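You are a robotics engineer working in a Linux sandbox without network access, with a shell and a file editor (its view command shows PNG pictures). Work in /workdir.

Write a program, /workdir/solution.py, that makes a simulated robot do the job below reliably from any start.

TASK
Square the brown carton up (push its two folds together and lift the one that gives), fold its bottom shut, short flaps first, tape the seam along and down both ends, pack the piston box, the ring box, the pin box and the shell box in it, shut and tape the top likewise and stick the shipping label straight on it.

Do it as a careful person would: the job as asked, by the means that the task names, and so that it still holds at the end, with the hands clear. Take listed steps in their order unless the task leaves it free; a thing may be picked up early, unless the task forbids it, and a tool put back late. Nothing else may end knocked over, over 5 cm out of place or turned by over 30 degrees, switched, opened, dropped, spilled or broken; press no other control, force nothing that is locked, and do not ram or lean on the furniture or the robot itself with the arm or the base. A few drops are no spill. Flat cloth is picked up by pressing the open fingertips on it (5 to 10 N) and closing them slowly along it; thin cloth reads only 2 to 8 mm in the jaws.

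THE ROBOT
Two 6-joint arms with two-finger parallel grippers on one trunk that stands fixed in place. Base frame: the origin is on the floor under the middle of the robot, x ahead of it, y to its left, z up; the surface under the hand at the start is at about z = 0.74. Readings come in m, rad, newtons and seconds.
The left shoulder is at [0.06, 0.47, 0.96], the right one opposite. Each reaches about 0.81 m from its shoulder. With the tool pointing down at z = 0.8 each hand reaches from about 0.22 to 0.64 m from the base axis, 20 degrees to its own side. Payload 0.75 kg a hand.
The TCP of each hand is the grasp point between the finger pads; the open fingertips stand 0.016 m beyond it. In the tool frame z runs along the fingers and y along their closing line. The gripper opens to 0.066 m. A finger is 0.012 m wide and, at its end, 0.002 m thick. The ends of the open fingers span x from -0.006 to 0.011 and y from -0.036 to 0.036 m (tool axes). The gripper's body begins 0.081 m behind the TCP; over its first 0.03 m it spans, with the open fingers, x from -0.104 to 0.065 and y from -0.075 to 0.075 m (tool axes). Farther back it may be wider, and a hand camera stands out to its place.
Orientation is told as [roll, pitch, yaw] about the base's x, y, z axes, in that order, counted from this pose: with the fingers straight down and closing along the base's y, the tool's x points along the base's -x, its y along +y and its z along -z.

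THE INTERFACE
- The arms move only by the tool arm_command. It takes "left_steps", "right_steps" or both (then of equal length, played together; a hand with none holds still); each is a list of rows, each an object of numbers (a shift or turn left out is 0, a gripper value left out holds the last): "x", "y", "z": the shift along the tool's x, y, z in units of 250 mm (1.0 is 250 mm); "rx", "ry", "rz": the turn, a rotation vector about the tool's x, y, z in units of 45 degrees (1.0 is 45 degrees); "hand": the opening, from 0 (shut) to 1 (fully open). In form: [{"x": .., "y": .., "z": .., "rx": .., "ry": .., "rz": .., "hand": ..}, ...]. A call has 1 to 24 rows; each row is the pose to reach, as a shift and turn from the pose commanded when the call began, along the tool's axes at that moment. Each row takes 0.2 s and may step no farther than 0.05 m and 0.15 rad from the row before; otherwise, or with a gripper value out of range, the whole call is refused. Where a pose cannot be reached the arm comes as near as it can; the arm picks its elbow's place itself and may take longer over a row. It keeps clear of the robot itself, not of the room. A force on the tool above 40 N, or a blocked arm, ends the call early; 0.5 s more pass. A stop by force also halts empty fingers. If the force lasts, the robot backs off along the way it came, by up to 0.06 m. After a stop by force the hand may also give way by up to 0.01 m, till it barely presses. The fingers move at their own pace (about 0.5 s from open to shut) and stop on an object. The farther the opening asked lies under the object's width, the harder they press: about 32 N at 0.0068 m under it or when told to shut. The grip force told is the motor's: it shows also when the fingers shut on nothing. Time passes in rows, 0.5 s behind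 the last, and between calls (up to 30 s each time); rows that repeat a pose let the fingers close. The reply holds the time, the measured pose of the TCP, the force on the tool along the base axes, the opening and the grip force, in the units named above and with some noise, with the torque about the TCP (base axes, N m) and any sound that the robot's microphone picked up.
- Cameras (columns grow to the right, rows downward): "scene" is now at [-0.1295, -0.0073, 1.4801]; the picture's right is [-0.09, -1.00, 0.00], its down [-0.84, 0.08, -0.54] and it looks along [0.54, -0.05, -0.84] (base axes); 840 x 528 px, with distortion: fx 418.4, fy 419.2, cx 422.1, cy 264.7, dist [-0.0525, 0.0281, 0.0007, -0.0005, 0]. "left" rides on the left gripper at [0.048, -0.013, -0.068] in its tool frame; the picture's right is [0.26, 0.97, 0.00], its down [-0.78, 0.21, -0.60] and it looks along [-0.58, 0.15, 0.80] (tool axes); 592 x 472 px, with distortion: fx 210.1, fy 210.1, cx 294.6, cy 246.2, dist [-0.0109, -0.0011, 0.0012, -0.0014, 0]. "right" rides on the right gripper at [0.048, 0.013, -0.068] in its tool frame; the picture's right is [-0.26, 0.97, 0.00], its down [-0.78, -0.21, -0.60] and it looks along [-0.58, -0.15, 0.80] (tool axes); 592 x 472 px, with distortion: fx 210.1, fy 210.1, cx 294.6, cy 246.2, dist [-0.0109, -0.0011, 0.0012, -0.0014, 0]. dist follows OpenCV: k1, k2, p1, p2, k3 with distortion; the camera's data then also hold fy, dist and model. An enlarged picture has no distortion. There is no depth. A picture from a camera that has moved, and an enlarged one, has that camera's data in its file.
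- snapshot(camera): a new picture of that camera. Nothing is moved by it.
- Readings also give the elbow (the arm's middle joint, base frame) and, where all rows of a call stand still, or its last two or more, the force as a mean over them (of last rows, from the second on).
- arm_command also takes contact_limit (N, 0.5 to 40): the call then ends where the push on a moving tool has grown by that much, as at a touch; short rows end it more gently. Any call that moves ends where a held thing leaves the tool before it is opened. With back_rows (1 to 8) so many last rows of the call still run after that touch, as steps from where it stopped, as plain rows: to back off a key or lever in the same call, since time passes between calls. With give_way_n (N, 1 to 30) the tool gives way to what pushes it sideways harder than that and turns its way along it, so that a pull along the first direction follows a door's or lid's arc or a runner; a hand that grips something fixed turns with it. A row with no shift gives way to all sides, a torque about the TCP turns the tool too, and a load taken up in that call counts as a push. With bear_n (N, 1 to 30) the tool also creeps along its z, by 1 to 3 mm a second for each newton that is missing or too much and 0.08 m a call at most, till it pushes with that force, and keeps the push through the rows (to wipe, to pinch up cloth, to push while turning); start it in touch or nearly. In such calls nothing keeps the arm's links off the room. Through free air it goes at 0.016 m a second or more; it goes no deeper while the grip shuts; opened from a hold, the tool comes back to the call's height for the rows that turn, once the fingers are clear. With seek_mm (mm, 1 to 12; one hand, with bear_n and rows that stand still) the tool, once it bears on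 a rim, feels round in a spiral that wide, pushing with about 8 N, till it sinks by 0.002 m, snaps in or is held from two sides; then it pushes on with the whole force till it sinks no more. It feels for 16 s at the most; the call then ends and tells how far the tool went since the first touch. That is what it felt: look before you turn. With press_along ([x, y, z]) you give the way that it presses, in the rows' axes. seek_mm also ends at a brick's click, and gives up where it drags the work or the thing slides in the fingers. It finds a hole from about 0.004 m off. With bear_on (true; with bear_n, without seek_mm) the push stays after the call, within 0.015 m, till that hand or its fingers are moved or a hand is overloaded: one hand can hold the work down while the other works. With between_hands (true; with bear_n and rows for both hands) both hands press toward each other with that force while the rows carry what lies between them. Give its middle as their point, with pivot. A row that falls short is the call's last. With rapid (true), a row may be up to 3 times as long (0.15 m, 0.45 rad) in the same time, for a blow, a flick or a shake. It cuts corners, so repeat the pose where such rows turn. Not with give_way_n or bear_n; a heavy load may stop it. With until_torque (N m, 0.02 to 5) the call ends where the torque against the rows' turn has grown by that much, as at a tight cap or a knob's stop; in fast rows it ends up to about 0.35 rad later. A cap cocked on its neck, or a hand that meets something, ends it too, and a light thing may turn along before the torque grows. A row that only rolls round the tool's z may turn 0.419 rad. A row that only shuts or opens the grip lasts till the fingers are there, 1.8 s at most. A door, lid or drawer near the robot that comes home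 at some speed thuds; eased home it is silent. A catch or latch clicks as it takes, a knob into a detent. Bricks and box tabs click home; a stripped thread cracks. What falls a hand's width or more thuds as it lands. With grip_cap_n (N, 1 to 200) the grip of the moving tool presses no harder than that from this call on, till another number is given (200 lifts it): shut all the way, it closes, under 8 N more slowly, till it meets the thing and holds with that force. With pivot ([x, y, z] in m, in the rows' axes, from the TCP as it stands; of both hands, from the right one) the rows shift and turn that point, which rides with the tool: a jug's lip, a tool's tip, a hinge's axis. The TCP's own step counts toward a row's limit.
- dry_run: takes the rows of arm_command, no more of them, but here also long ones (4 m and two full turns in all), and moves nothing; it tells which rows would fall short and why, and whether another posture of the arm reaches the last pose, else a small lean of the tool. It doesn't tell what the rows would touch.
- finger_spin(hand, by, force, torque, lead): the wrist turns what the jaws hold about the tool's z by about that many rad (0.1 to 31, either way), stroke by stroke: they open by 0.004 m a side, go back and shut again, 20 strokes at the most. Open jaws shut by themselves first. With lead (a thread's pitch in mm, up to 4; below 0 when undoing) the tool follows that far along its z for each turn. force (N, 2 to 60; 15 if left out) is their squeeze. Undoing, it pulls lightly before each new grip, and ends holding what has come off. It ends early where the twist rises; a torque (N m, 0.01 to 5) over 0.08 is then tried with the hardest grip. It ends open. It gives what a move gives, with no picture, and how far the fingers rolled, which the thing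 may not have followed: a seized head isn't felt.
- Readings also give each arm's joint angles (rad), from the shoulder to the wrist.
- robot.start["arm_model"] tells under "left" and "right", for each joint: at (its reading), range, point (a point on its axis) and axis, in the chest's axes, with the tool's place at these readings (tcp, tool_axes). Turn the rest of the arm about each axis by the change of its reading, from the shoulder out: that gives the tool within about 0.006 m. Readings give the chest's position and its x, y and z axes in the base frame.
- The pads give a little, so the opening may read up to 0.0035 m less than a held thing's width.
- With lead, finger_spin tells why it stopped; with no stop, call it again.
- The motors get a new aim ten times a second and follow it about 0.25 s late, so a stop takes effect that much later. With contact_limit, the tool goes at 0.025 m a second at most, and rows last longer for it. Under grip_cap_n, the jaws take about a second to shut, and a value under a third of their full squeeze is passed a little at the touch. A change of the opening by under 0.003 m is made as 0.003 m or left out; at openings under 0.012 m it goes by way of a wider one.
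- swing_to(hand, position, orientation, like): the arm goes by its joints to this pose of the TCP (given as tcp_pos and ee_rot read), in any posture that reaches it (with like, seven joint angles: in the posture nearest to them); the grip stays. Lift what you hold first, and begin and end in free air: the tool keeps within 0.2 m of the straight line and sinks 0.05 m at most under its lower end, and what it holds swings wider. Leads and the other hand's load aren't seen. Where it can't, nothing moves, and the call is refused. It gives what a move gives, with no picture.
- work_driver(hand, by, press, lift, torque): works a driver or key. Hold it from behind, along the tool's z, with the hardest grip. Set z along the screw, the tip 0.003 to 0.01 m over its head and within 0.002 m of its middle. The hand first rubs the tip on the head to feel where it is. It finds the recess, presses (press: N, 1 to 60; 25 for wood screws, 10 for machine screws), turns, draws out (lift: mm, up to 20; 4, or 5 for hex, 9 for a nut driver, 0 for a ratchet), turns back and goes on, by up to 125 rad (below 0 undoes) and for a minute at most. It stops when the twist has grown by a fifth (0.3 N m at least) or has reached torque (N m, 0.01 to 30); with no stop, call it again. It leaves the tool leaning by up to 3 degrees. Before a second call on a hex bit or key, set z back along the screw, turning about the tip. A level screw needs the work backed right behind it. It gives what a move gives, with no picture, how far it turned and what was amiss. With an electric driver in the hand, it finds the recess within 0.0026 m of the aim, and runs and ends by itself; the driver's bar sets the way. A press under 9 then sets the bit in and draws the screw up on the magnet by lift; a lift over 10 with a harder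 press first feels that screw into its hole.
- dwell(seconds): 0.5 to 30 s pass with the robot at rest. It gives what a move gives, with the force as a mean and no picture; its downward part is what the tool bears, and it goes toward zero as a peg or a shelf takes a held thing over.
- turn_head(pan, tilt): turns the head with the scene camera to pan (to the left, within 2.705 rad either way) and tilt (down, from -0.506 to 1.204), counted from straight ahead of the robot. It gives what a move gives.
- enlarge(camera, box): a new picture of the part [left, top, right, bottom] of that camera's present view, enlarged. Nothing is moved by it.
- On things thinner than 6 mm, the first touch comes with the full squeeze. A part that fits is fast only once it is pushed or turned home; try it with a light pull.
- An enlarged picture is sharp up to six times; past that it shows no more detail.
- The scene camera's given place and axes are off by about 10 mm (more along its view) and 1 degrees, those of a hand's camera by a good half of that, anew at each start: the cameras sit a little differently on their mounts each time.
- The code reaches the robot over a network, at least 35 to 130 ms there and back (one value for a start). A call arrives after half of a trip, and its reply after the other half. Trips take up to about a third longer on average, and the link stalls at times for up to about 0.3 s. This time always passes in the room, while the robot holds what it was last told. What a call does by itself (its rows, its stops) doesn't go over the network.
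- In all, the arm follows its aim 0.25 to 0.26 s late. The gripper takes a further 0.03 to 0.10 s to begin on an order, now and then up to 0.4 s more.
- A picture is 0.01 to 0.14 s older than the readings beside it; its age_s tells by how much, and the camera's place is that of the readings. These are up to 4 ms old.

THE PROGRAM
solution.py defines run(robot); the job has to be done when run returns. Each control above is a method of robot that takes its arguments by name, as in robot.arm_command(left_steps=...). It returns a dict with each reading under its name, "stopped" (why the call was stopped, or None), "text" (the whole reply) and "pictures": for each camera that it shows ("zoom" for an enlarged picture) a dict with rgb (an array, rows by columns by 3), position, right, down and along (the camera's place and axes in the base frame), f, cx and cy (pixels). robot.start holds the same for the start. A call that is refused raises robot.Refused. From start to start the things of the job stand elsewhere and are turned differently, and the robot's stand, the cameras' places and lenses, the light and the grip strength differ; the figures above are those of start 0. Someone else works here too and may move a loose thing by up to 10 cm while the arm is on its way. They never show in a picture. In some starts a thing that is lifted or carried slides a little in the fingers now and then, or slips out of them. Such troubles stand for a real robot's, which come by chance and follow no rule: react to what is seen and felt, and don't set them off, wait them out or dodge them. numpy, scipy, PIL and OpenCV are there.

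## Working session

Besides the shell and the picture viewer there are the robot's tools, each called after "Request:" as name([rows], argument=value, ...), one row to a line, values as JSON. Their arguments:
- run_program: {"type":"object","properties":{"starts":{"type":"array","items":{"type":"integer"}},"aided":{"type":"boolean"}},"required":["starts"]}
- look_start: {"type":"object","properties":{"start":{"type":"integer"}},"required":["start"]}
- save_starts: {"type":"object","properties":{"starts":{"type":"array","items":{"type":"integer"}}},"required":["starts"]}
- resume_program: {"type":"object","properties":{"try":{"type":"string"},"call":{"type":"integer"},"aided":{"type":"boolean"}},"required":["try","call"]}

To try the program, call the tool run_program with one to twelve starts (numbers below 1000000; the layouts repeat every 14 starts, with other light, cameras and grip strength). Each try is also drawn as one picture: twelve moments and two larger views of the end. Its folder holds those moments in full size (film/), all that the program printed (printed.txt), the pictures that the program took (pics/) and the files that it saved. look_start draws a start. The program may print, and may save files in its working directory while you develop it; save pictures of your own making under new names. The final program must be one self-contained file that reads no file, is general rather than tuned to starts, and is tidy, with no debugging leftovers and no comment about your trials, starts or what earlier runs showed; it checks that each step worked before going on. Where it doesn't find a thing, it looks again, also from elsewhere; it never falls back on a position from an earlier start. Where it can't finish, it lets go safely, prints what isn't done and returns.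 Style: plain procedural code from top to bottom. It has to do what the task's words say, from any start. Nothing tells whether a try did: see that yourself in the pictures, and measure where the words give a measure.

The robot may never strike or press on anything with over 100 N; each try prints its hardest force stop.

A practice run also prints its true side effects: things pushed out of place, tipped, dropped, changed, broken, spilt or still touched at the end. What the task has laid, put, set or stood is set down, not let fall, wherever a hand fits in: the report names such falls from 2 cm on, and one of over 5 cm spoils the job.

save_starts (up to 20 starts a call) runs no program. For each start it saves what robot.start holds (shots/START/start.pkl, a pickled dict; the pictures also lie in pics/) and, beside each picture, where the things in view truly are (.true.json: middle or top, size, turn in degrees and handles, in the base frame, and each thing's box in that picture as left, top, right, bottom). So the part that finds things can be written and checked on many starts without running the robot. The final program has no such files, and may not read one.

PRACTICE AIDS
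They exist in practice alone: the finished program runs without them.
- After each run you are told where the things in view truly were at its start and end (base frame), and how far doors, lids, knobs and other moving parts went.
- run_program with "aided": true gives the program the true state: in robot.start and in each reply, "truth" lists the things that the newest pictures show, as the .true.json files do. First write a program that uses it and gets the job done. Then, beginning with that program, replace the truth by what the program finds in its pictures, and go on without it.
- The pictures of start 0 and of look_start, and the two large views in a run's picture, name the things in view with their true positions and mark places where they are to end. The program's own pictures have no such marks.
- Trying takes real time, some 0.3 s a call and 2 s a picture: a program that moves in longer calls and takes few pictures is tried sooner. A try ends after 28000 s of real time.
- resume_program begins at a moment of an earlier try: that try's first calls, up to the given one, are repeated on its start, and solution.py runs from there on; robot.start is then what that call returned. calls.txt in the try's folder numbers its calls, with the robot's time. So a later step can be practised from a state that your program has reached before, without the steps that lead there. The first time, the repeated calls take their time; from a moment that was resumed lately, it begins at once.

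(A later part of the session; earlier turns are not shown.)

Request:
run_program(starts=[112,113,120,123,124,125,114,115,116,117,118,119], aided=true)

```text
start 112: the program ran to its end; ended at 1087 s after 606 calls; force stops 0; side effects: none; picture: runs/074_start112/film.png
truly, at the start (base frame, m): brown carton middle [0.442, -0.021, 0.742], turned -109.0 degrees; piston box middle [0.46, 0.203, 0.766], turned -112.0 degrees; brown carton inside top [0.4, -0.007, 0.818], turned -109.0 degrees; ring box middle [0.56, 0.199, 0.75], turned 121.0 degrees; pin box middle [0.315, 0.214, 0.752], turned 135.0 degrees; shell box middle [0.469, 0.296, 0.754], turned 52.0 degrees; shipping label middle [0.722, -0.371, 0.815], turned -67.0 degrees; brown carton back bottom flap middle [0.309, -0.134, 0.751], turned to 0.0 degrees (shut 90.0, open 0.0); brown carton back wall middle [0.393, -0.163, 0.751], turned to 178.0 degrees (shut 90.0, open 0.0); brown carton left bottom flap middle [0.371, 0.035, 0.748], turned to 0.0 degrees (shut 90.0, open 0.0); brown carton front bottom flap middle [0.358, 0.008, 0.742], turned to 0.0 degrees (shut 90.0, open 0.0); brown carton back top flap middle [0.477, -0.192, 0.751], turned to 0.0 degrees (shut 90.0, open 0.0); brown carton left wall middle [0.452, 0.007, 0.748], turned to 2.0 degrees (shut 90.0, open 0.0); brown carton front top flap middle [0.526, -0.05, 0.742], turned to 0.0 degrees (shut 90.0, open 0.0); brown carton left top flap middle [0.532, -0.021, 0.748], turned to 0.0 degrees (shut 90.0, open 0.0)
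truly, at the end (base frame, m): brown carton middle [0.452, 0.017, 0.792], turned -92.0 degrees; brown carton inside top [0.375, 0.019, 0.748], turned -92.0 degrees; shipping label middle [0.34, 0.019, 0.845], turned -3.0 degrees
truly, parts that move: brown carton back bottom flap turns from 90 (shut) to 0 (open) degrees: 0 at the start, 0 to 90.5 on the way, 90.1 at the end; brown carton back wall turns from 90 (shut) to 0 (open) degrees: 178 at the start, 45 to 178 on the way, 92.5 at the end; brown carton left bottom flap turns from 90 (shut) to 0 (open) degrees: 0 at the start, 0 to 164.7 on the way, 89.7 at the end; brown carton front bottom flap turns from 90 (shut) to 0 (open) degrees: 0 at the start, 0 to 90.6 on the way, 90.1 at the end; brown carton back top flap turns from 90 (shut) to 0 (open) degrees: 0 at the start, -129.8 to 90.4 on the way, 90.3 at the end; brown carton left wall turns from 90 (shut) to 0 (open) degrees: 2 at the start, 2 to 135 on the way, 87.5 at the end; brown carton front top flap turns from 90 (shut) to 0 (open) degrees: 0 at the start, -107.5 to 90.5 on the way, 90.3 at the end; brown carton left top flap turns from 90 (shut) to 0 (open) degrees: 0 at the start, 0 to 165.1 on the way, 95 at the end
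#606 The carton is packed, taped and labelled.

start 113: the program ran to its end; ended at 1153 s after 668 calls; force stops 0; side effects: none; picture: runs/074_start113/film.png
truly, at the start (base frame, m): brown carton middle [0.426, -0.011, 0.742], turned -74.0 degrees; piston box middle [0.615, -0.059, 0.766], turned -16.0 degrees; brown carton inside top [0.383, -0.023, 0.818], turned -74.0 degrees; ring box middle [0.446, 0.21, 0.75], turned -98.0 degrees; pin box middle [0.313, 0.311, 0.752], turned -36.0 degrees; shell box middle [0.534, 0.199, 0.754], turned 159.0 degrees; shipping label middle [0.625, -0.335, 0.815], turned -85.0 degrees; brown carton left wall middle [0.418, 0.018, 0.748], turned to 2.0 degrees (shut 90.0, open 0.0); brown carton back bottom flap middle [0.381, -0.179, 0.751], turned to 0.0 degrees (shut 90.0, open 0.0); brown carton left top flap middle [0.5, 0.041, 0.748], turned to 0.0 degrees (shut 90.0, open 0.0); brown carton front bottom flap middle [0.341, -0.035, 0.742], turned to 0.0 degrees (shut 90.0, open 0.0); brown carton left bottom flap middle [0.336, -0.005, 0.748], turned to 0.0 degrees (shut 90.0, open 0.0); brown carton back wall middle [0.467, -0.155, 0.751], turned to 178.0 degrees (shut 90.0, open 0.0); brown carton front top flap middle [0.512, 0.013, 0.742], turned to 0.0 degrees (shut 90.0, open 0.0); brown carton back top flap middle [0.552, -0.131, 0.751], turned to 0.0 degrees (shut 90.0, open 0.0); red tape gun middle [0.429, -0.436, 0.769], turned 10.0 degrees
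truly, at the end (base frame, m): brown carton middle [0.459, 0.018, 0.792], turned -92.0 degrees; brown carton inside top [0.382, 0.021, 0.748], turned -92.0 degrees; shipping label middle [0.347, 0.016, 0.845], turned -2.0 degrees
truly, parts that move: brown carton left wall turns from 90 (shut) to 0 (open) degrees: 2 at the start, 2 to 135 on the way, 87.8 at the end; brown carton back bottom flap turns from 90 (shut) to 0 (open) degrees: 0 at the start, 0 to 90.5 on the way, 90 at the end; brown carton left top flap turns from 90 (shut) to 0 (open) degrees: 0 at the start, 0 to 162.7 on the way, 93.5 at the end; brown carton front bottom flap turns from 90 (shut) to 0 (open) degrees: 0 at the start, 0 to 90.5 on the way, 90.1 at the end; brown carton left bottom flap turns from 90 (shut) to 0 (open) degrees: 0 at the start, 0 to 164.1 on the way, 89.7 at the end; brown carton back wall turns from 90 (shut) to 0 (open) degrees: 178 at the start, 45 to 178 on the way, 92.2 at the end; brown carton front top flap turns from 90 (shut) to 0 (open) degrees: 0 at the start, -111.7 to 90.5 on the way, 90.3 at the end; brown carton back top flap turns from 90 (shut) to 0 (open) degrees: 0 at the start, -123.9 to 90.5 on the way, 90.3 at the end
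#668 The carton is packed, taped and labelled.

start 120: the program ran to its end; ended at 1191 s after 681 calls; force stops 0; side effects: none; picture: runs/074_start120/film.png
truly, at the start (base frame, m): brown carton middle [0.416, -0.106, 0.742], turned -83.0 degrees; piston box middle [0.634, -0.082, 0.766], turned 2.0 degrees; brown carton inside top [0.372, -0.111, 0.818], turned -83.0 degrees; ring box middle [0.333, 0.078, 0.75], turned -26.0 degrees; pin box middle [0.419, 0.105, 0.752], turned -49.0 degrees; shell box middle [0.456, 0.272, 0.754], turned 23.0 degrees; shipping label middle [0.612, -0.371, 0.815], turned -108.0 degrees; brown carton back bottom flap middle [0.347, -0.266, 0.751], turned to 0.0 degrees (shut 90.0, open 0.0); brown carton back wall middle [0.435, -0.254, 0.751], turned to 178.0 degrees (shut 90.0, open 0.0); brown carton front bottom flap middle [0.328, -0.117, 0.742], turned to 0.0 degrees (shut 90.0, open 0.0); brown carton left bottom flap middle [0.328, -0.086, 0.748], turned to 0.0 degrees (shut 90.0, open 0.0); brown carton left wall middle [0.412, -0.076, 0.748], turned to 2.0 degrees (shut 90.0, open 0.0); brown carton back top flap middle [0.523, -0.243, 0.751], turned to 0.0 degrees (shut 90.0, open 0.0); brown carton front top flap middle [0.504, -0.095, 0.742], turned to 0.0 degrees (shut 90.0, open 0.0); brown carton left top flap middle [0.496, -0.065, 0.748], turned to 0.0 degrees (shut 90.0, open 0.0); label feeder middle [0.636, -0.379, 0.777], turned -108.0 degrees
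truly, at the end (base frame, m): brown carton middle [0.454, 0.021, 0.792], turned -91.0 degrees; brown carton inside top [0.378, 0.022, 0.748], turned -91.0 degrees; shipping label middle [0.412, 0.017, 0.845], turned -1.0 degrees
truly, parts that move: brown carton back bottom flap turns from 90 (shut) to 0 (open) degrees: 0 at the start, 0 to 90.6 on the way, 90 at the end; brown carton back wall turns from 90 (shut) to 0 (open) degrees: 178 at the start, 45 to 178 on the way, 91.3 at the end; brown carton front bottom flap turns from 90 (shut) to 0 (open) degrees: 0 at the start, 0 to 90.8 on the way, 90.1 at the end; brown carton left bottom flap turns from 90 (shut) to 0 (open) degrees: 0 at the start, 0 to 164.6 on the way, 89.7 at the end; brown carton left wall turns from 90 (shut) to 0 (open) degrees: 2 at the start, 2 to 135 on the way, 88.7 at the end; brown carton back top flap turns from 90 (shut) to 0 (open) degrees: 0 at the start, -127.5 to 90.7 on the way, 90.2 at the end; brown carton front top flap turns from 90 (shut) to 0 (open) degrees: 0 at the start, -111 to 90.6 on the way, 90.5 at the end; brown carton left top flap turns from 90 (shut) to 0 (open) degrees: 0 at the start, 0 to 165.7 on the way, 95.5 at the end
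#95 shift box: the shell box is no longer where it was
   #650 lay_label: right hand out of reach, approached as far as the arm can: row 9 (row 9: the arm can't take that pose from this posture; short by 0.018 m and 0.07 rad)
#650 lay label: a hand met something on its way
#681 The carton is packed, taped and labelled.

start 123: the program ran to its end; ended at 1032 s after 561 calls; force stops 0; side effects: none; picture: runs/074_start123/film.png
truly, at the start (base frame, m): brown carton middle [0.443, 0.142, 0.742], turned -83.0 degrees; piston box middle [0.636, 0.3, 0.766], turned 138.0 degrees; brown carton inside top [0.399, 0.137, 0.818], turned -83.0 degrees; ring box middle [0.442, 0.37, 0.75], turned -173.0 degrees; pin box middle [0.528, 0.357, 0.752], turned -30.0 degrees; shell box middle [0.387, 0.474, 0.754], turned -123.0 degrees; shipping label middle [0.686, -0.21, 0.815], turned -91.0 degrees; brown carton back bottom flap middle [0.374, -0.018, 0.751], turned to 0.0 degrees (shut 90.0, open 0.0); brown carton front bottom flap middle [0.355, 0.131, 0.742], turned to 0.0 degrees (shut 90.0, open 0.0); brown carton back wall middle [0.462, -0.007, 0.751], turned to 178.0 degrees (shut 90.0, open 0.0); brown carton left bottom flap middle [0.355, 0.161, 0.748], turned to 0.0 degrees (shut 90.0, open 0.0); brown carton left wall middle [0.44, 0.172, 0.748], turned to 2.0 degrees (shut 90.0, open 0.0); brown carton left top flap middle [0.524, 0.182, 0.748], turned to 0.0 degrees (shut 90.0, open 0.0); brown carton back top flap middle [0.55, 0.004, 0.751], turned to 0.0 degrees (shut 90.0, open 0.0); brown carton front top flap middle [0.531, 0.153, 0.742], turned to 0.0 degrees (shut 90.0, open 0.0)
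truly, at the end (base frame, m): brown carton middle [0.455, 0.018, 0.792], turned -93.0 degrees; brown carton inside top [0.379, 0.022, 0.748], turned -93.0 degrees; shipping label middle [0.411, 0.015, 0.845], turned -2.0 degrees
truly, parts that move: brown carton back bottom flap turns from 90 (shut) to 0 (open) degrees: 0 at the start, 0 to 90.4 on the way, 90.1 at the end; brown carton front bottom flap turns from 90 (shut) to 0 (open) degrees: 0 at the start, 0 to 90.6 on the way, 90.1 at the end; brown carton back wall turns from 90 (shut) to 0 (open) degrees: 178 at the start, 45 to 178 on the way, 92.5 at the end; brown carton left bottom flap turns from 90 (shut) to 0 (open) degrees: 0 at the start, 0 to 164.8 on the way, 89.7 at the end; brown carton left wall turns from 90 (shut) to 0 (open) degrees: 2 at the start, 2 to 135 on the way, 87.5 at the end; brown carton left top flap turns from 90 (shut) to 0 (open) degrees: 0 at the start, 0 to 164.4 on the way, 94.8 at the end; brown carton back top flap turns from 90 (shut) to 0 (open) degrees: 0 at the start, -125.7 to 90.4 on the way, 90 at the end; brown carton front top flap turns from 90 (shut) to 0 (open) degrees: 0 at the start, -109.9 to 90.4 on the way, 90.4 at the end
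#561 The carton is packed, taped and labelled.

start 124: the program ran to its end; ended at 1093 s after 624 calls; force stops 0; side effects: none; picture: runs/074_start124/film.png
truly, at the start (base frame, m): brown carton middle [0.461, 0.123, 0.742], turned -72.0 degrees; piston box middle [0.646, 0.112, 0.766], turned -57.0 degrees; brown carton inside top [0.419, 0.109, 0.818], turned -72.0 degrees; ring box middle [0.496, 0.386, 0.75], turned -52.0 degrees; pin box middle [0.382, 0.285, 0.752], turned -120.0 degrees; shell box middle [0.294, 0.326, 0.754], turned -17.0 degrees; shipping label middle [0.672, -0.2, 0.815], turned -76.0 degrees; brown carton back bottom flap middle [0.422, -0.047, 0.751], turned to 0.0 degrees (shut 90.0, open 0.0); brown carton front bottom flap middle [0.377, 0.096, 0.742], turned to 0.0 degrees (shut 90.0, open 0.0); brown carton left bottom flap middle [0.371, 0.126, 0.748], turned to 0.0 degrees (shut 90.0, open 0.0); brown carton back wall middle [0.507, -0.02, 0.751], turned to 178.0 degrees (shut 90.0, open 0.0); brown carton left wall middle [0.452, 0.152, 0.748], turned to 2.0 degrees (shut 90.0, open 0.0); brown carton back top flap middle [0.592, 0.007, 0.751], turned to 0.0 degrees (shut 90.0, open 0.0); brown carton front top flap middle [0.546, 0.15, 0.742], turned to 0.0 degrees (shut 90.0, open 0.0); brown carton left top flap middle [0.533, 0.178, 0.748], turned to 0.0 degrees (shut 90.0, open 0.0); red tape gun middle [0.429, -0.336, 0.769], turned 10.0 degrees
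truly, at the end (base frame, m): brown carton middle [0.455, 0.019, 0.792], turned -92.0 degrees; brown carton inside top [0.378, 0.021, 0.748], turned -92.0 degrees; shipping label middle [0.342, 0.018, 0.845], turned -2.0 degrees
truly, parts that move: brown carton back bottom flap turns from 90 (shut) to 0 (open) degrees: 0 at the start, 0 to 90.5 on the way, 90 at the end; brown carton front bottom flap turns from 90 (shut) to 0 (open) degrees: 0 at the start, 0 to 90.5 on the way, 90.1 at the end; brown carton left bottom flap turns from 90 (shut) to 0 (open) degrees: 0 at the start, 0 to 164.6 on the way, 89.7 at the end; brown carton back wall turns from 90 (shut) to 0 (open) degrees: 178 at the start, 45 to 178 on the way, 92.5 at the end; brown carton left wall turns from 90 (shut) to 0 (open) degrees: 2 at the start, 2 to 135 on the way, 87.5 at the end; brown carton back top flap turns from 90 (shut) to 0 (open) degrees: 0 at the start, -125 to 90.5 on the way, 90.2 at the end; brown carton front top flap turns from 90 (shut) to 0 (open) degrees: 0 at the start, -110.3 to 90.4 on the way, 90.3 at the end; brown carton left top flap turns from 90 (shut) to 0 (open) degrees: 0 at the start, 0 to 163.5 on the way, 94.6 at the end
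   #446 pick_box STOPPED: stopped in row 5 (left hand): the held thing left the tool; the commanded pose is now the 
#446 pack box: the arms were stopped: stopped in row 5 (left hand): the held thing left the tool; the commanded pose is now the measured one
#447 pack box: the shell box slipped out
#624 The carton is packed, taped and labelled.

start 125: the program ran to its end; ended at 1059 s after 603 calls; force stops 0; side effects: none; picture: runs/074_start125/film.png
truly, at the start (base frame, m): brown carton middle [0.415, 0.085, 0.742], turned -90.0 degrees; piston box middle [0.524, 0.394, 0.766], turned -169.0 degrees; brown carton inside top [0.37, 0.085, 0.818], turned -90.0 degrees; ring box middle [0.353, 0.263, 0.75], turned -166.0 degrees; pin box middle [0.599, 0.16, 0.752], turned 53.0 degrees; shell box middle [0.348, 0.37, 0.754], turned -74.0 degrees; shipping label middle [0.615, -0.26, 0.815], turned -90.0 degrees; brown carton back bottom flap middle [0.326, -0.065, 0.751], turned to 0.0 degrees (shut 90.0, open 0.0); brown carton back wall middle [0.415, -0.065, 0.751], turned to 178.0 degrees (shut 90.0, open 0.0); brown carton back top flap middle [0.504, -0.065, 0.751], turned to 0.0 degrees (shut 90.0, open 0.0); brown carton front bottom flap middle [0.326, 0.085, 0.742], turned to 0.0 degrees (shut 90.0, open 0.0); brown carton left bottom flap middle [0.33, 0.115, 0.748], turned to 0.0 degrees (shut 90.0, open 0.0); brown carton left wall middle [0.415, 0.115, 0.748], turned to 2.0 degrees (shut 90.0, open 0.0); brown carton front top flap middle [0.504, 0.085, 0.742], turned to 0.0 degrees (shut 90.0, open 0.0); brown carton left top flap middle [0.5, 0.115, 0.748], turned to 0.0 degrees (shut 90.0, open 0.0); red tape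 gun middle [0.429, -0.386, 0.769], turned 10.0 degrees
truly, at the end (base frame, m): brown carton middle [0.452, 0.018, 0.792], turned -92.0 degrees; brown carton inside top [0.375, 0.021, 0.748], turned -92.0 degrees; shipping label middle [0.409, 0.016, 0.845], turned -2.0 degrees
truly, parts that move: brown carton back bottom flap turns from 90 (shut) to 0 (open) degrees: 0 at the start, 0 to 90.4 on the way, 90 at the end; brown carton back wall turns from 90 (shut) to 0 (open) degrees: 178 at the start, 45 to 178 on the way, 92.4 at the end; brown carton back top flap turns from 90 (shut) to 0 (open) degrees: 0 at the start, -126.6 to 90.5 on the way, 90 at the end; brown carton front bottom flap turns from 90 (shut) to 0 (open) degrees: 0 at the start, 0 to 90.5 on the way, 90.1 at the end; brown carton left bottom flap turns from 90 (shut) to 0 (open) degrees: 0 at the start, 0 to 164.9 on the way, 89.7 at the end; brown carton left wall turns from 90 (shut) to 0 (open) degrees: 2 at the start, 2 to 135 on the way, 87.6 at the end; brown carton front top flap turns from 90 (shut) to 0 (open) degrees: 0 at the start, -114.2 to 90.5 on the way, 90.4 at the end; brown carton left top flap turns from 90 (shut) to 0 (open) degrees: 0 at the start, 0 to 164.8 on the way, 95.3 at the end
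#96 shift box: the shell box is no longer where it was
#603 The carton is packed, taped and labelled.

start 114: the program ran to its end; ended at 1109 s after 635 calls; force stops 0; side effects: none; picture: runs/074_start114/film.png
truly, at the start (base frame, m): brown carton middle [0.452, -0.059, 0.742], turned -87.0 degrees; piston box middle [0.586, 0.145, 0.766], turned -40.0 degrees; brown carton inside top [0.407, -0.062, 0.818], turned -87.0 degrees; ring box middle [0.474, 0.329, 0.75], turned 111.0 degrees; pin box middle [0.656, 0.251, 0.752], turned -97.0 degrees; shell box middle [0.321, 0.18, 0.754], turned 159.0 degrees; shipping label middle [0.696, -0.315, 0.815], turned -117.0 degrees; brown carton left bottom flap middle [0.365, -0.034, 0.748], turned to 0.0 degrees (shut 90.0, open 0.0); brown carton front bottom flap middle [0.363, -0.064, 0.742], turned to 0.0 degrees (shut 90.0, open 0.0); brown carton back bottom flap middle [0.372, -0.214, 0.751], turned to 0.0 degrees (shut 90.0, open 0.0); brown carton left wall middle [0.45, -0.029, 0.748], turned to 2.0 degrees (shut 90.0, open 0.0); brown carton back wall middle [0.46, -0.209, 0.751], turned to 178.0 degrees (shut 90.0, open 0.0); brown carton left top flap middle [0.535, -0.024, 0.748], turned to 0.0 degrees (shut 90.0, open 0.0); brown carton front top flap middle [0.54, -0.054, 0.742], turned to 0.0 degrees (shut 90.0, open 0.0); brown carton back top flap middle [0.549, -0.203, 0.751], turned to 0.0 degrees (shut 90.0, open 0.0)
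truly, at the end (base frame, m): brown carton middle [0.46, 0.011, 0.792], turned -94.0 degrees; brown carton inside top [0.384, 0.016, 0.748], turned -94.0 degrees; shipping label middle [0.416, 0.009, 0.845], turned -3.0 degrees
truly, parts that move: brown carton left bottom flap turns from 90 (shut) to 0 (open) degrees: 0 at the start, 0 to 165.4 on the way, 89.7 at the end; brown carton front bottom flap turns from 90 (shut) to 0 (open) degrees: 0 at the start, 0 to 90.6 on the way, 90.1 at the end; brown carton back bottom flap turns from 90 (shut) to 0 (open) degrees: 0 at the start, 0 to 90.5 on the way, 90 at the end; brown carton left wall turns from 90 (shut) to 0 (open) degrees: 2 at the start, 2 to 135 on the way, 87.6 at the end; brown carton back wall turns from 90 (shut) to 0 (open) degrees: 178 at the start, 45 to 178 on the way, 92.4 at the end; brown carton left top flap turns from 90 (shut) to 0 (open) degrees: 0 at the start, 0 to 165.5 on the way, 95.1 at the end; brown carton front top flap turns from 90 (shut) to 0 (open) degrees: 0 at the start, -114.6 to 90.5 on the way, 90.4 at the end; brown carton back top flap turns from 90 (shut) to 0 (open) degrees: 0 at the start, -128 to 90.5 on the way, 90.1 at the end
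#635 The carton is packed, taped and labelled.

start 115: the program ran to its end; ended at 1220 s after 670 calls; force stops 0; side effects: none; picture: runs/074_start115/film.png
truly, at the start (base frame, m): brown carton middle [0.331, -0.148, 0.742], turned -105.0 degrees; piston box middle [0.435, 0.152, 0.766], turned 135.0 degrees; brown carton inside top [0.288, -0.136, 0.818], turned -105.0 degrees; ring box middle [0.569, -0.17, 0.75], turned 78.0 degrees; pin box middle [0.333, 0.093, 0.752], turned 121.0 degrees; shell box middle [0.428, 0.054, 0.754], turned 77.0 degrees; shipping label middle [0.586, -0.512, 0.815], turned -116.0 degrees; brown carton back top flap middle [0.379, -0.316, 0.751], turned to 0.0 degrees (shut 90.0, open 0.0); brown carton left bottom flap middle [0.257, -0.097, 0.748], turned to 0.0 degrees (shut 90.0, open 0.0); brown carton back wall middle [0.293, -0.293, 0.751], turned to 178.0 degrees (shut 90.0, open 0.0); brown carton left wall middle [0.339, -0.119, 0.748], turned to 2.0 degrees (shut 90.0, open 0.0); brown carton front top flap middle [0.417, -0.171, 0.742], turned to 0.0 degrees (shut 90.0, open 0.0); brown carton front bottom flap middle [0.246, -0.125, 0.742], turned to 0.0 degrees (shut 90.0, open 0.0); brown carton left top flap middle [0.421, -0.141, 0.748], turned to 0.0 degrees (shut 90.0, open 0.0); brown carton back bottom flap middle [0.207, -0.27, 0.751], turned to 0.0 degrees (shut 90.0, open 0.0); label feeder middle [0.609, -0.523, 0.777], turned -116.0 degrees
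truly, at the end (base frame, m): brown carton middle [0.452, 0.011, 0.792], turned -93.0 degrees; brown carton inside top [0.375, 0.016, 0.748], turned -93.0 degrees; shipping label middle [0.408, 0.008, 0.845], turned -3.0 degrees
truly, parts that move: brown carton back top flap turns from 90 (shut) to 0 (open) degrees: 0 at the start, -124.9 to 90.5 on the way, 90 at the end; brown carton left bottom flap turns from 90 (shut) to 0 (open) degrees: 0 at the start, 0 to 163.4 on the way, 89.7 at the end; brown carton back wall turns from 90 (shut) to 0 (open) degrees: 178 at the start, 45 to 178 on the way, 92.6 at the end; brown carton left wall turns from 90 (shut) to 0 (open) degrees: 2 at the start, 2 to 135 on the way, 87.4 at the end; brown carton front top flap turns from 90 (shut) to 0 (open) degrees: 0 at the start, -102.4 to 90.5 on the way, 90.4 at the end; brown carton front bottom flap turns from 90 (shut) to 0 (open) degrees: 0 at the start, 0 to 90.5 on the way, 90.1 at the end; brown carton left top flap turns from 90 (shut) to 0 (open) degrees: 0 at the start, 0 to 164.4 on the way, 95.8 at the end; brown carton back bottom flap turns from 90 (shut) to 0 (open) degrees: 0 at the start, 0 to 90.4 on the way, 90 at the end
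   #266 fold_short_flaps: right hand out of reach, approached as far as the arm can: row 10 (row 10: the arm can't take that pose from this posture; short by 0.008 m and 0.052 rad)
#266 shut and tape: a hand met something on its way
#670 The carton is packed, taped and labelled.

start 116: the program ran to its end; ended at 1156 s after 665 calls; force stops 0; side effects: none; picture: runs/074_start116/film.png
truly, at the start (base frame, m): piston box middle [0.585, 0.245, 0.766], turned -147.0 degrees; brown carton inside top [0.384, -0.11, 0.818], turned -78.0 degrees; ring box middle [0.627, 0.119, 0.75], turned -127.0 degrees; pin box middle [0.369, 0.069, 0.752], turned -178.0 degrees; shell box middle [0.465, 0.111, 0.754], turned 144.0 degrees; shipping label middle [0.711, -0.368, 0.815], turned -115.0 degrees; brown carton left bottom flap middle [0.339, -0.089, 0.748], turned to 0.0 degrees (shut 90.0, open 0.0); brown carton front bottom flap middle [0.341, -0.119, 0.742], turned to 0.0 degrees (shut 90.0, open 0.0); brown carton back bottom flap middle [0.373, -0.266, 0.751], turned to 0.0 degrees (shut 90.0, open 0.0); brown carton left wall middle [0.422, -0.071, 0.748], turned to 2.0 degrees (shut 90.0, open 0.0); brown carton back wall middle [0.46, -0.247, 0.751], turned to 178.0 degrees (shut 90.0, open 0.0); brown carton left top flap middle [0.505, -0.053, 0.748], turned to 0.0 degrees (shut 90.0, open 0.0); brown carton front top flap middle [0.515, -0.082, 0.742], turned to 0.0 degrees (shut 90.0, open 0.0); brown carton back top flap middle [0.547, -0.228, 0.751], turned to 0.0 degrees (shut 90.0, open 0.0)
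truly, at the end (base frame, m): brown carton middle [0.451, 0.017, 0.792], turned -92.0 degrees; brown carton inside top [0.374, 0.02, 0.748], turned -92.0 degrees; shipping label middle [0.404, 0.014, 0.845], turned -2.0 degrees
truly, parts that move: brown carton left bottom flap turns from 90 (shut) to 0 (open) degrees: 0 at the start, 0 to 162.5 on the way, 89.7 at the end; brown carton front bottom flap turns from 90 (shut) to 0 (open) degrees: 0 at the start, 0 to 90.5 on the way, 90.1 at the end; brown carton back bottom flap turns from 90 (shut) to 0 (open) degrees: 0 at the start, 0 to 90.4 on the way, 90 at the end; brown carton left wall turns from 90 (shut) to 0 (open) degrees: 2 at the start, 2 to 135 on the way, 87.4 at the end; brown carton back wall turns from 90 (shut) to 0 (open) degrees: 178 at the start, 45 to 178 on the way, 92.6 at the end; brown carton left top flap turns from 90 (shut) to 0 (open) degrees: 0 at the start, 0 to 163.3 on the way, 94 at the end; brown carton front top flap turns from 90 (shut) to 0 (open) degrees: 0 at the start, -108.9 to 90.4 on the way, 90.4 at the end; brown carton back top flap turns from 90 (shut) to 0 (open) degrees: 0 at the start, -128.4 to 90.4 on the way, 90 at the end
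#415 pack box: the carton was moved
#462 pack box: the pin box is no longer where it was
#665 The carton is packed, taped and labelled.

start 117: the program ran to its end; ended at 1178 s after 692 calls; force stops 0; side effects: none; picture: runs/074_start117/film.png
truly, at the start (base frame, m): brown carton middle [0.355, -0.126, 0.742], turned -3.0 degrees; piston box middle [0.435, 0.069, 0.766], turned 34.0 degrees; brown carton inside top [0.353, -0.171, 0.818], turned -3.0 degrees; ring box middle [0.483, 0.176, 0.75], turned -130.0 degrees; pin box middle [0.305, 0.125, 0.752], turned 166.0 degrees; shell box middle [0.463, 0.294, 0.754], turned -140.0 degrees; shipping label middle [0.649, -0.426, 0.815], turned -104.0 degrees; brown carton left wall middle [0.325, -0.125, 0.748], turned to 2.0 degrees (shut 90.0, open 0.0); brown carton left bottom flap middle [0.321, -0.209, 0.748], turned to 0.0 degrees (shut 90.0, open 0.0); brown carton front bottom flap middle [0.351, -0.215, 0.742], turned to 0.0 degrees (shut 90.0, open 0.0); brown carton left top flap middle [0.329, -0.04, 0.748], turned to 0.0 degrees (shut 90.0, open 0.0); brown carton front top flap middle [0.359, -0.037, 0.742], turned to 0.0 degrees (shut 90.0, open 0.0); brown carton back wall middle [0.505, -0.133, 0.751], turned to 178.0 degrees (shut 90.0, open 0.0); brown carton back bottom flap middle [0.501, -0.222, 0.751], turned to 0.0 degrees (shut 90.0, open 0.0); brown carton back top flap middle [0.509, -0.044, 0.751], turned to 0.0 degrees (shut 90.0, open 0.0)
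truly, at the end (base frame, m): brown carton middle [0.446, 0.017, 0.792], turned -93.0 degrees; brown carton inside top [0.369, 0.021, 0.748], turned -93.0 degrees; shipping label middle [0.401, 0.012, 0.845], turned -3.0 degrees
truly, parts that move: brown carton left wall turns from 90 (shut) to 0 (open) degrees: 2 at the start, 2 to 135 on the way, 87.4 at the end; brown carton left bottom flap turns from 90 (shut) to 0 (open) degrees: 0 at the start, 0 to 163.1 on the way, 89.7 at the end; brown carton front bottom flap turns from 90 (shut) to 0 (open) degrees: 0 at the start, 0 to 90.5 on the way, 90.1 at the end; brown carton left top flap turns from 90 (shut) to 0 (open) degrees: 0 at the start, 0 to 165 on the way, 93.9 at the end; brown carton front top flap turns from 90 (shut) to 0 (open) degrees: 0 at the start, -107.6 to 90.4 on the way, 90.4 at the end; brown carton back wall turns from 90 (shut) to 0 (open) degrees: 178 at the start, 45 to 178 on the way, 92.6 at the end; brown carton back bottom flap turns from 90 (shut) to 0 (open) degrees: 0 at the start, 0 to 90.4 on the way, 90 at the end; brown carton back top flap turns from 90 (shut) to 0 (open) degrees: 0 at the start, -126.2 to 90.4 on the way, 90 at the end
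   #455 pick_box STOPPED: stopped in row 7 (left hand): the held thing left the tool; the commanded pose is now the 
#455 pack box: the arms were stopped: stopped in row 7 (left hand): the held thing left the tool; the commanded pose is now the measured one
#456 pack box: the pin box slipped out
   #509 pick_box STOPPED: stopped in row 9 (left hand): the held thing left the tool; the commanded pose is now the 
   #509 pick_box: heard: thud
#509 pack box: the arms were stopped: stopped in row 9 (left hand): the held thing left the tool; the commanded pose is now the measured one
#510 pack box: the shell box slipped out
#692 The carton is packed, taped and labelled.

start 118: the program ran to its end; ended at 1076 s after 619 calls; force stops 0; side effects: none; picture: runs/074_start118/film.png
truly, at the start (base frame, m): brown carton middle [0.415, 0.035, 0.742], turned -90.0 degrees; piston box middle [0.56, 0.275, 0.766], turned -33.0 degrees; brown carton inside top [0.37, 0.035, 0.818], turned -90.0 degrees; ring box middle [0.335, 0.339, 0.75], turned -177.0 degrees; pin box middle [0.611, 0.187, 0.752], turned -18.0 degrees; shell box middle [0.448, 0.37, 0.754], turned -121.0 degrees; shipping label middle [0.615, -0.31, 0.815], turned -90.0 degrees; brown carton back bottom flap middle [0.326, -0.115, 0.751], turned to 0.0 degrees (shut 90.0, open 0.0); brown carton front bottom flap middle [0.326, 0.035, 0.742], turned to 0.0 degrees (shut 90.0, open 0.0); brown carton left bottom flap middle [0.33, 0.065, 0.748], turned to 0.0 degrees (shut 90.0, open 0.0); brown carton back wall middle [0.415, -0.115, 0.751], turned to 178.0 degrees (shut 90.0, open 0.0); brown carton left wall middle [0.415, 0.065, 0.748], turned to 2.0 degrees (shut 90.0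, open 0.0); brown carton back top flap middle [0.504, -0.115, 0.751], turned to 0.0 degrees (shut 90.0, open 0.0); brown carton left top flap middle [0.5, 0.065, 0.748], turned to 0.0 degrees (shut 90.0, open 0.0); brown carton front top flap middle [0.504, 0.035, 0.742], turned to 0.0 degrees (shut 90.0, open 0.0)
truly, at the end (base frame, m): brown carton middle [0.453, 0.019, 0.792], turned -92.0 degrees; brown carton inside top [0.376, 0.022, 0.748], turned -92.0 degrees; shipping label middle [0.344, 0.02, 0.845], turned -2.0 degrees
truly, parts that move: brown carton back bottom flap turns from 90 (shut) to 0 (open) degrees: 0 at the start, 0 to 90.5 on the way, 90 at the end; brown carton front bottom flap turns from 90 (shut) to 0 (open) degrees: 0 at the start, 0 to 90.6 on the way, 90.1 at the end; brown carton left bottom flap turns from 90 (shut) to 0 (open) degrees: 0 at the start, 0 to 165.7 on the way, 89.7 at the end; brown carton back wall turns from 90 (shut) to 0 (open) degrees: 178 at the start, 45 to 178 on the way, 92.3 at the end; brown carton left wall turns from 90 (shut) to 0 (open) degrees: 2 at the start, 2 to 135 on the way, 87.7 at the end; brown carton back top flap turns from 90 (shut) to 0 (open) degrees: 0 at the start, -127.8 to 90.5 on the way, 90.3 at the end; brown carton left top flap turns from 90 (shut) to 0 (open) degrees: 0 at the start, 0 to 164.9 on the way, 95 at the end; brown carton front top flap turns from 90 (shut) to 0 (open) degrees: 0 at the start, -113.5 to 90.5 on the way, 90.4 at the end
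#619 The carton is packed, taped and labelled.

start 119: the program ran to its end; ended at 1124 s after 634 calls; force stops 0; side effects: none; picture: runs/074_start119/film.png
truly, at the start (base frame, m): brown carton middle [0.416, 0.003, 0.742], turned -96.0 degrees; piston box middle [0.391, 0.206, 0.766], turned 149.0 degrees; brown carton inside top [0.372, 0.008, 0.818], turned -96.0 degrees; ring box middle [0.613, 0.277, 0.75], turned -69.0 degrees; pin box middle [0.354, 0.316, 0.752], turned 163.0 degrees; shell box middle [0.503, 0.163, 0.754], turned -22.0 degrees; shipping label middle [0.714, -0.285, 0.815], turned -88.0 degrees; brown carton back bottom flap middle [0.311, -0.136, 0.751], turned to 0.0 degrees (shut 90.0, open 0.0); brown carton back wall middle [0.399, -0.146, 0.751], turned to 178.0 degrees (shut 90.0, open 0.0); brown carton front bottom flap middle [0.328, 0.013, 0.742], turned to 0.0 degrees (shut 90.0, open 0.0); brown carton left bottom flap middle [0.335, 0.043, 0.748], turned to 0.0 degrees (shut 90.0, open 0.0); brown carton left wall middle [0.42, 0.033, 0.748], turned to 2.0 degrees (shut 90.0, open 0.0); brown carton back top flap middle [0.488, -0.156, 0.751], turned to 0.0 degrees (shut 90.0, open 0.0); brown carton front top flap middle [0.505, -0.007, 0.742], turned to 0.0 degrees (shut 90.0, open 0.0); brown carton left top flap middle [0.504, 0.023, 0.748], turned to 0.0 degrees (shut 90.0, open 0.0); red tape gun middle [0.429, -0.436, 0.769], turned 10.0 degrees
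truly, at the end (base frame, m): brown carton middle [0.454, 0.017, 0.792], turned -92.0 degrees; brown carton inside top [0.377, 0.02, 0.748], turned -92.0 degrees; shipping label middle [0.343, 0.017, 0.845], turned -2.0 degrees
truly, parts that move: brown carton back bottom flap turns from 90 (shut) to 0 (open) degrees: 0 at the start, 0 to 90.6 on the way, 90 at the end; brown carton back wall turns from 90 (shut) to 0 (open) degrees: 178 at the start, 45 to 178 on the way, 91.9 at the end; brown carton front bottom flap turns from 90 (shut) to 0 (open) degrees: 0 at the start, 0 to 90.6 on the way, 90.1 at the end; brown carton left bottom flap turns from 90 (shut) to 0 (open) degrees: 0 at the start, 0 to 161.4 on the way, 89.7 at the end; brown carton left wall turns from 90 (shut) to 0 (open) degrees: 2 at the start, 2 to 135 on the way, 88.1 at the end; brown carton back top flap turns from 90 (shut) to 0 (open) degrees: 0 at the start, -125.5 to 90.5 on the way, 90.3 at the end; brown carton front top flap turns from 90 (shut) to 0 (open) degrees: 0 at the start, -115.6 to 90.5 on the way, 90.4 at the end; brown carton left top flap turns from 90 (shut) to 0 (open) degrees: 0 at the start, 0 to 163.1 on the way, 95 at the end
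#145 shift box: the shell box is no longer where it was
   #452 pick_box STOPPED: stopped in row 5 (left hand): the held thing left the tool; the commanded pose is now the 
#452 pack box: the arms were stopped: stopped in row 5 (left hand): the held thing left the tool; the commanded pose is now the measured one
#453 pack box: the shell box slipped out
#634 The carton is packed, taped and labelled.
```

```bash
cd /workdir && ls && wc -l src/*.py && cat dev/x.sh && ls runs 2>/dev/null | tail -5; ls -d */ | head -30
```

```text
__pycache__
dev
m1.png
m2.png
pics
runs
shots
solution.py
src
start0
  409 src/a_motion.py
  629 src/b_vision.py
  147 src/c_paths.py
  504 src/d_steps.py
  252 src/e_tape.py
  107 src/f_pack.py
  101 src/g_label.py
   41 src/h_run.py
 2190 total
#!/bin/bash
# x.sh exp.py : solution.py = src + hooks + experiment
cd /workdir; cat src/*.py dev/hooks.py "$@" > solution.py; python3 -m py_compile solution.py
074_start119
074_start120
074_start123
074_start124
074_start125
__pycache__/
dev/
pics/
runs/
shots/
src/
start0/
```

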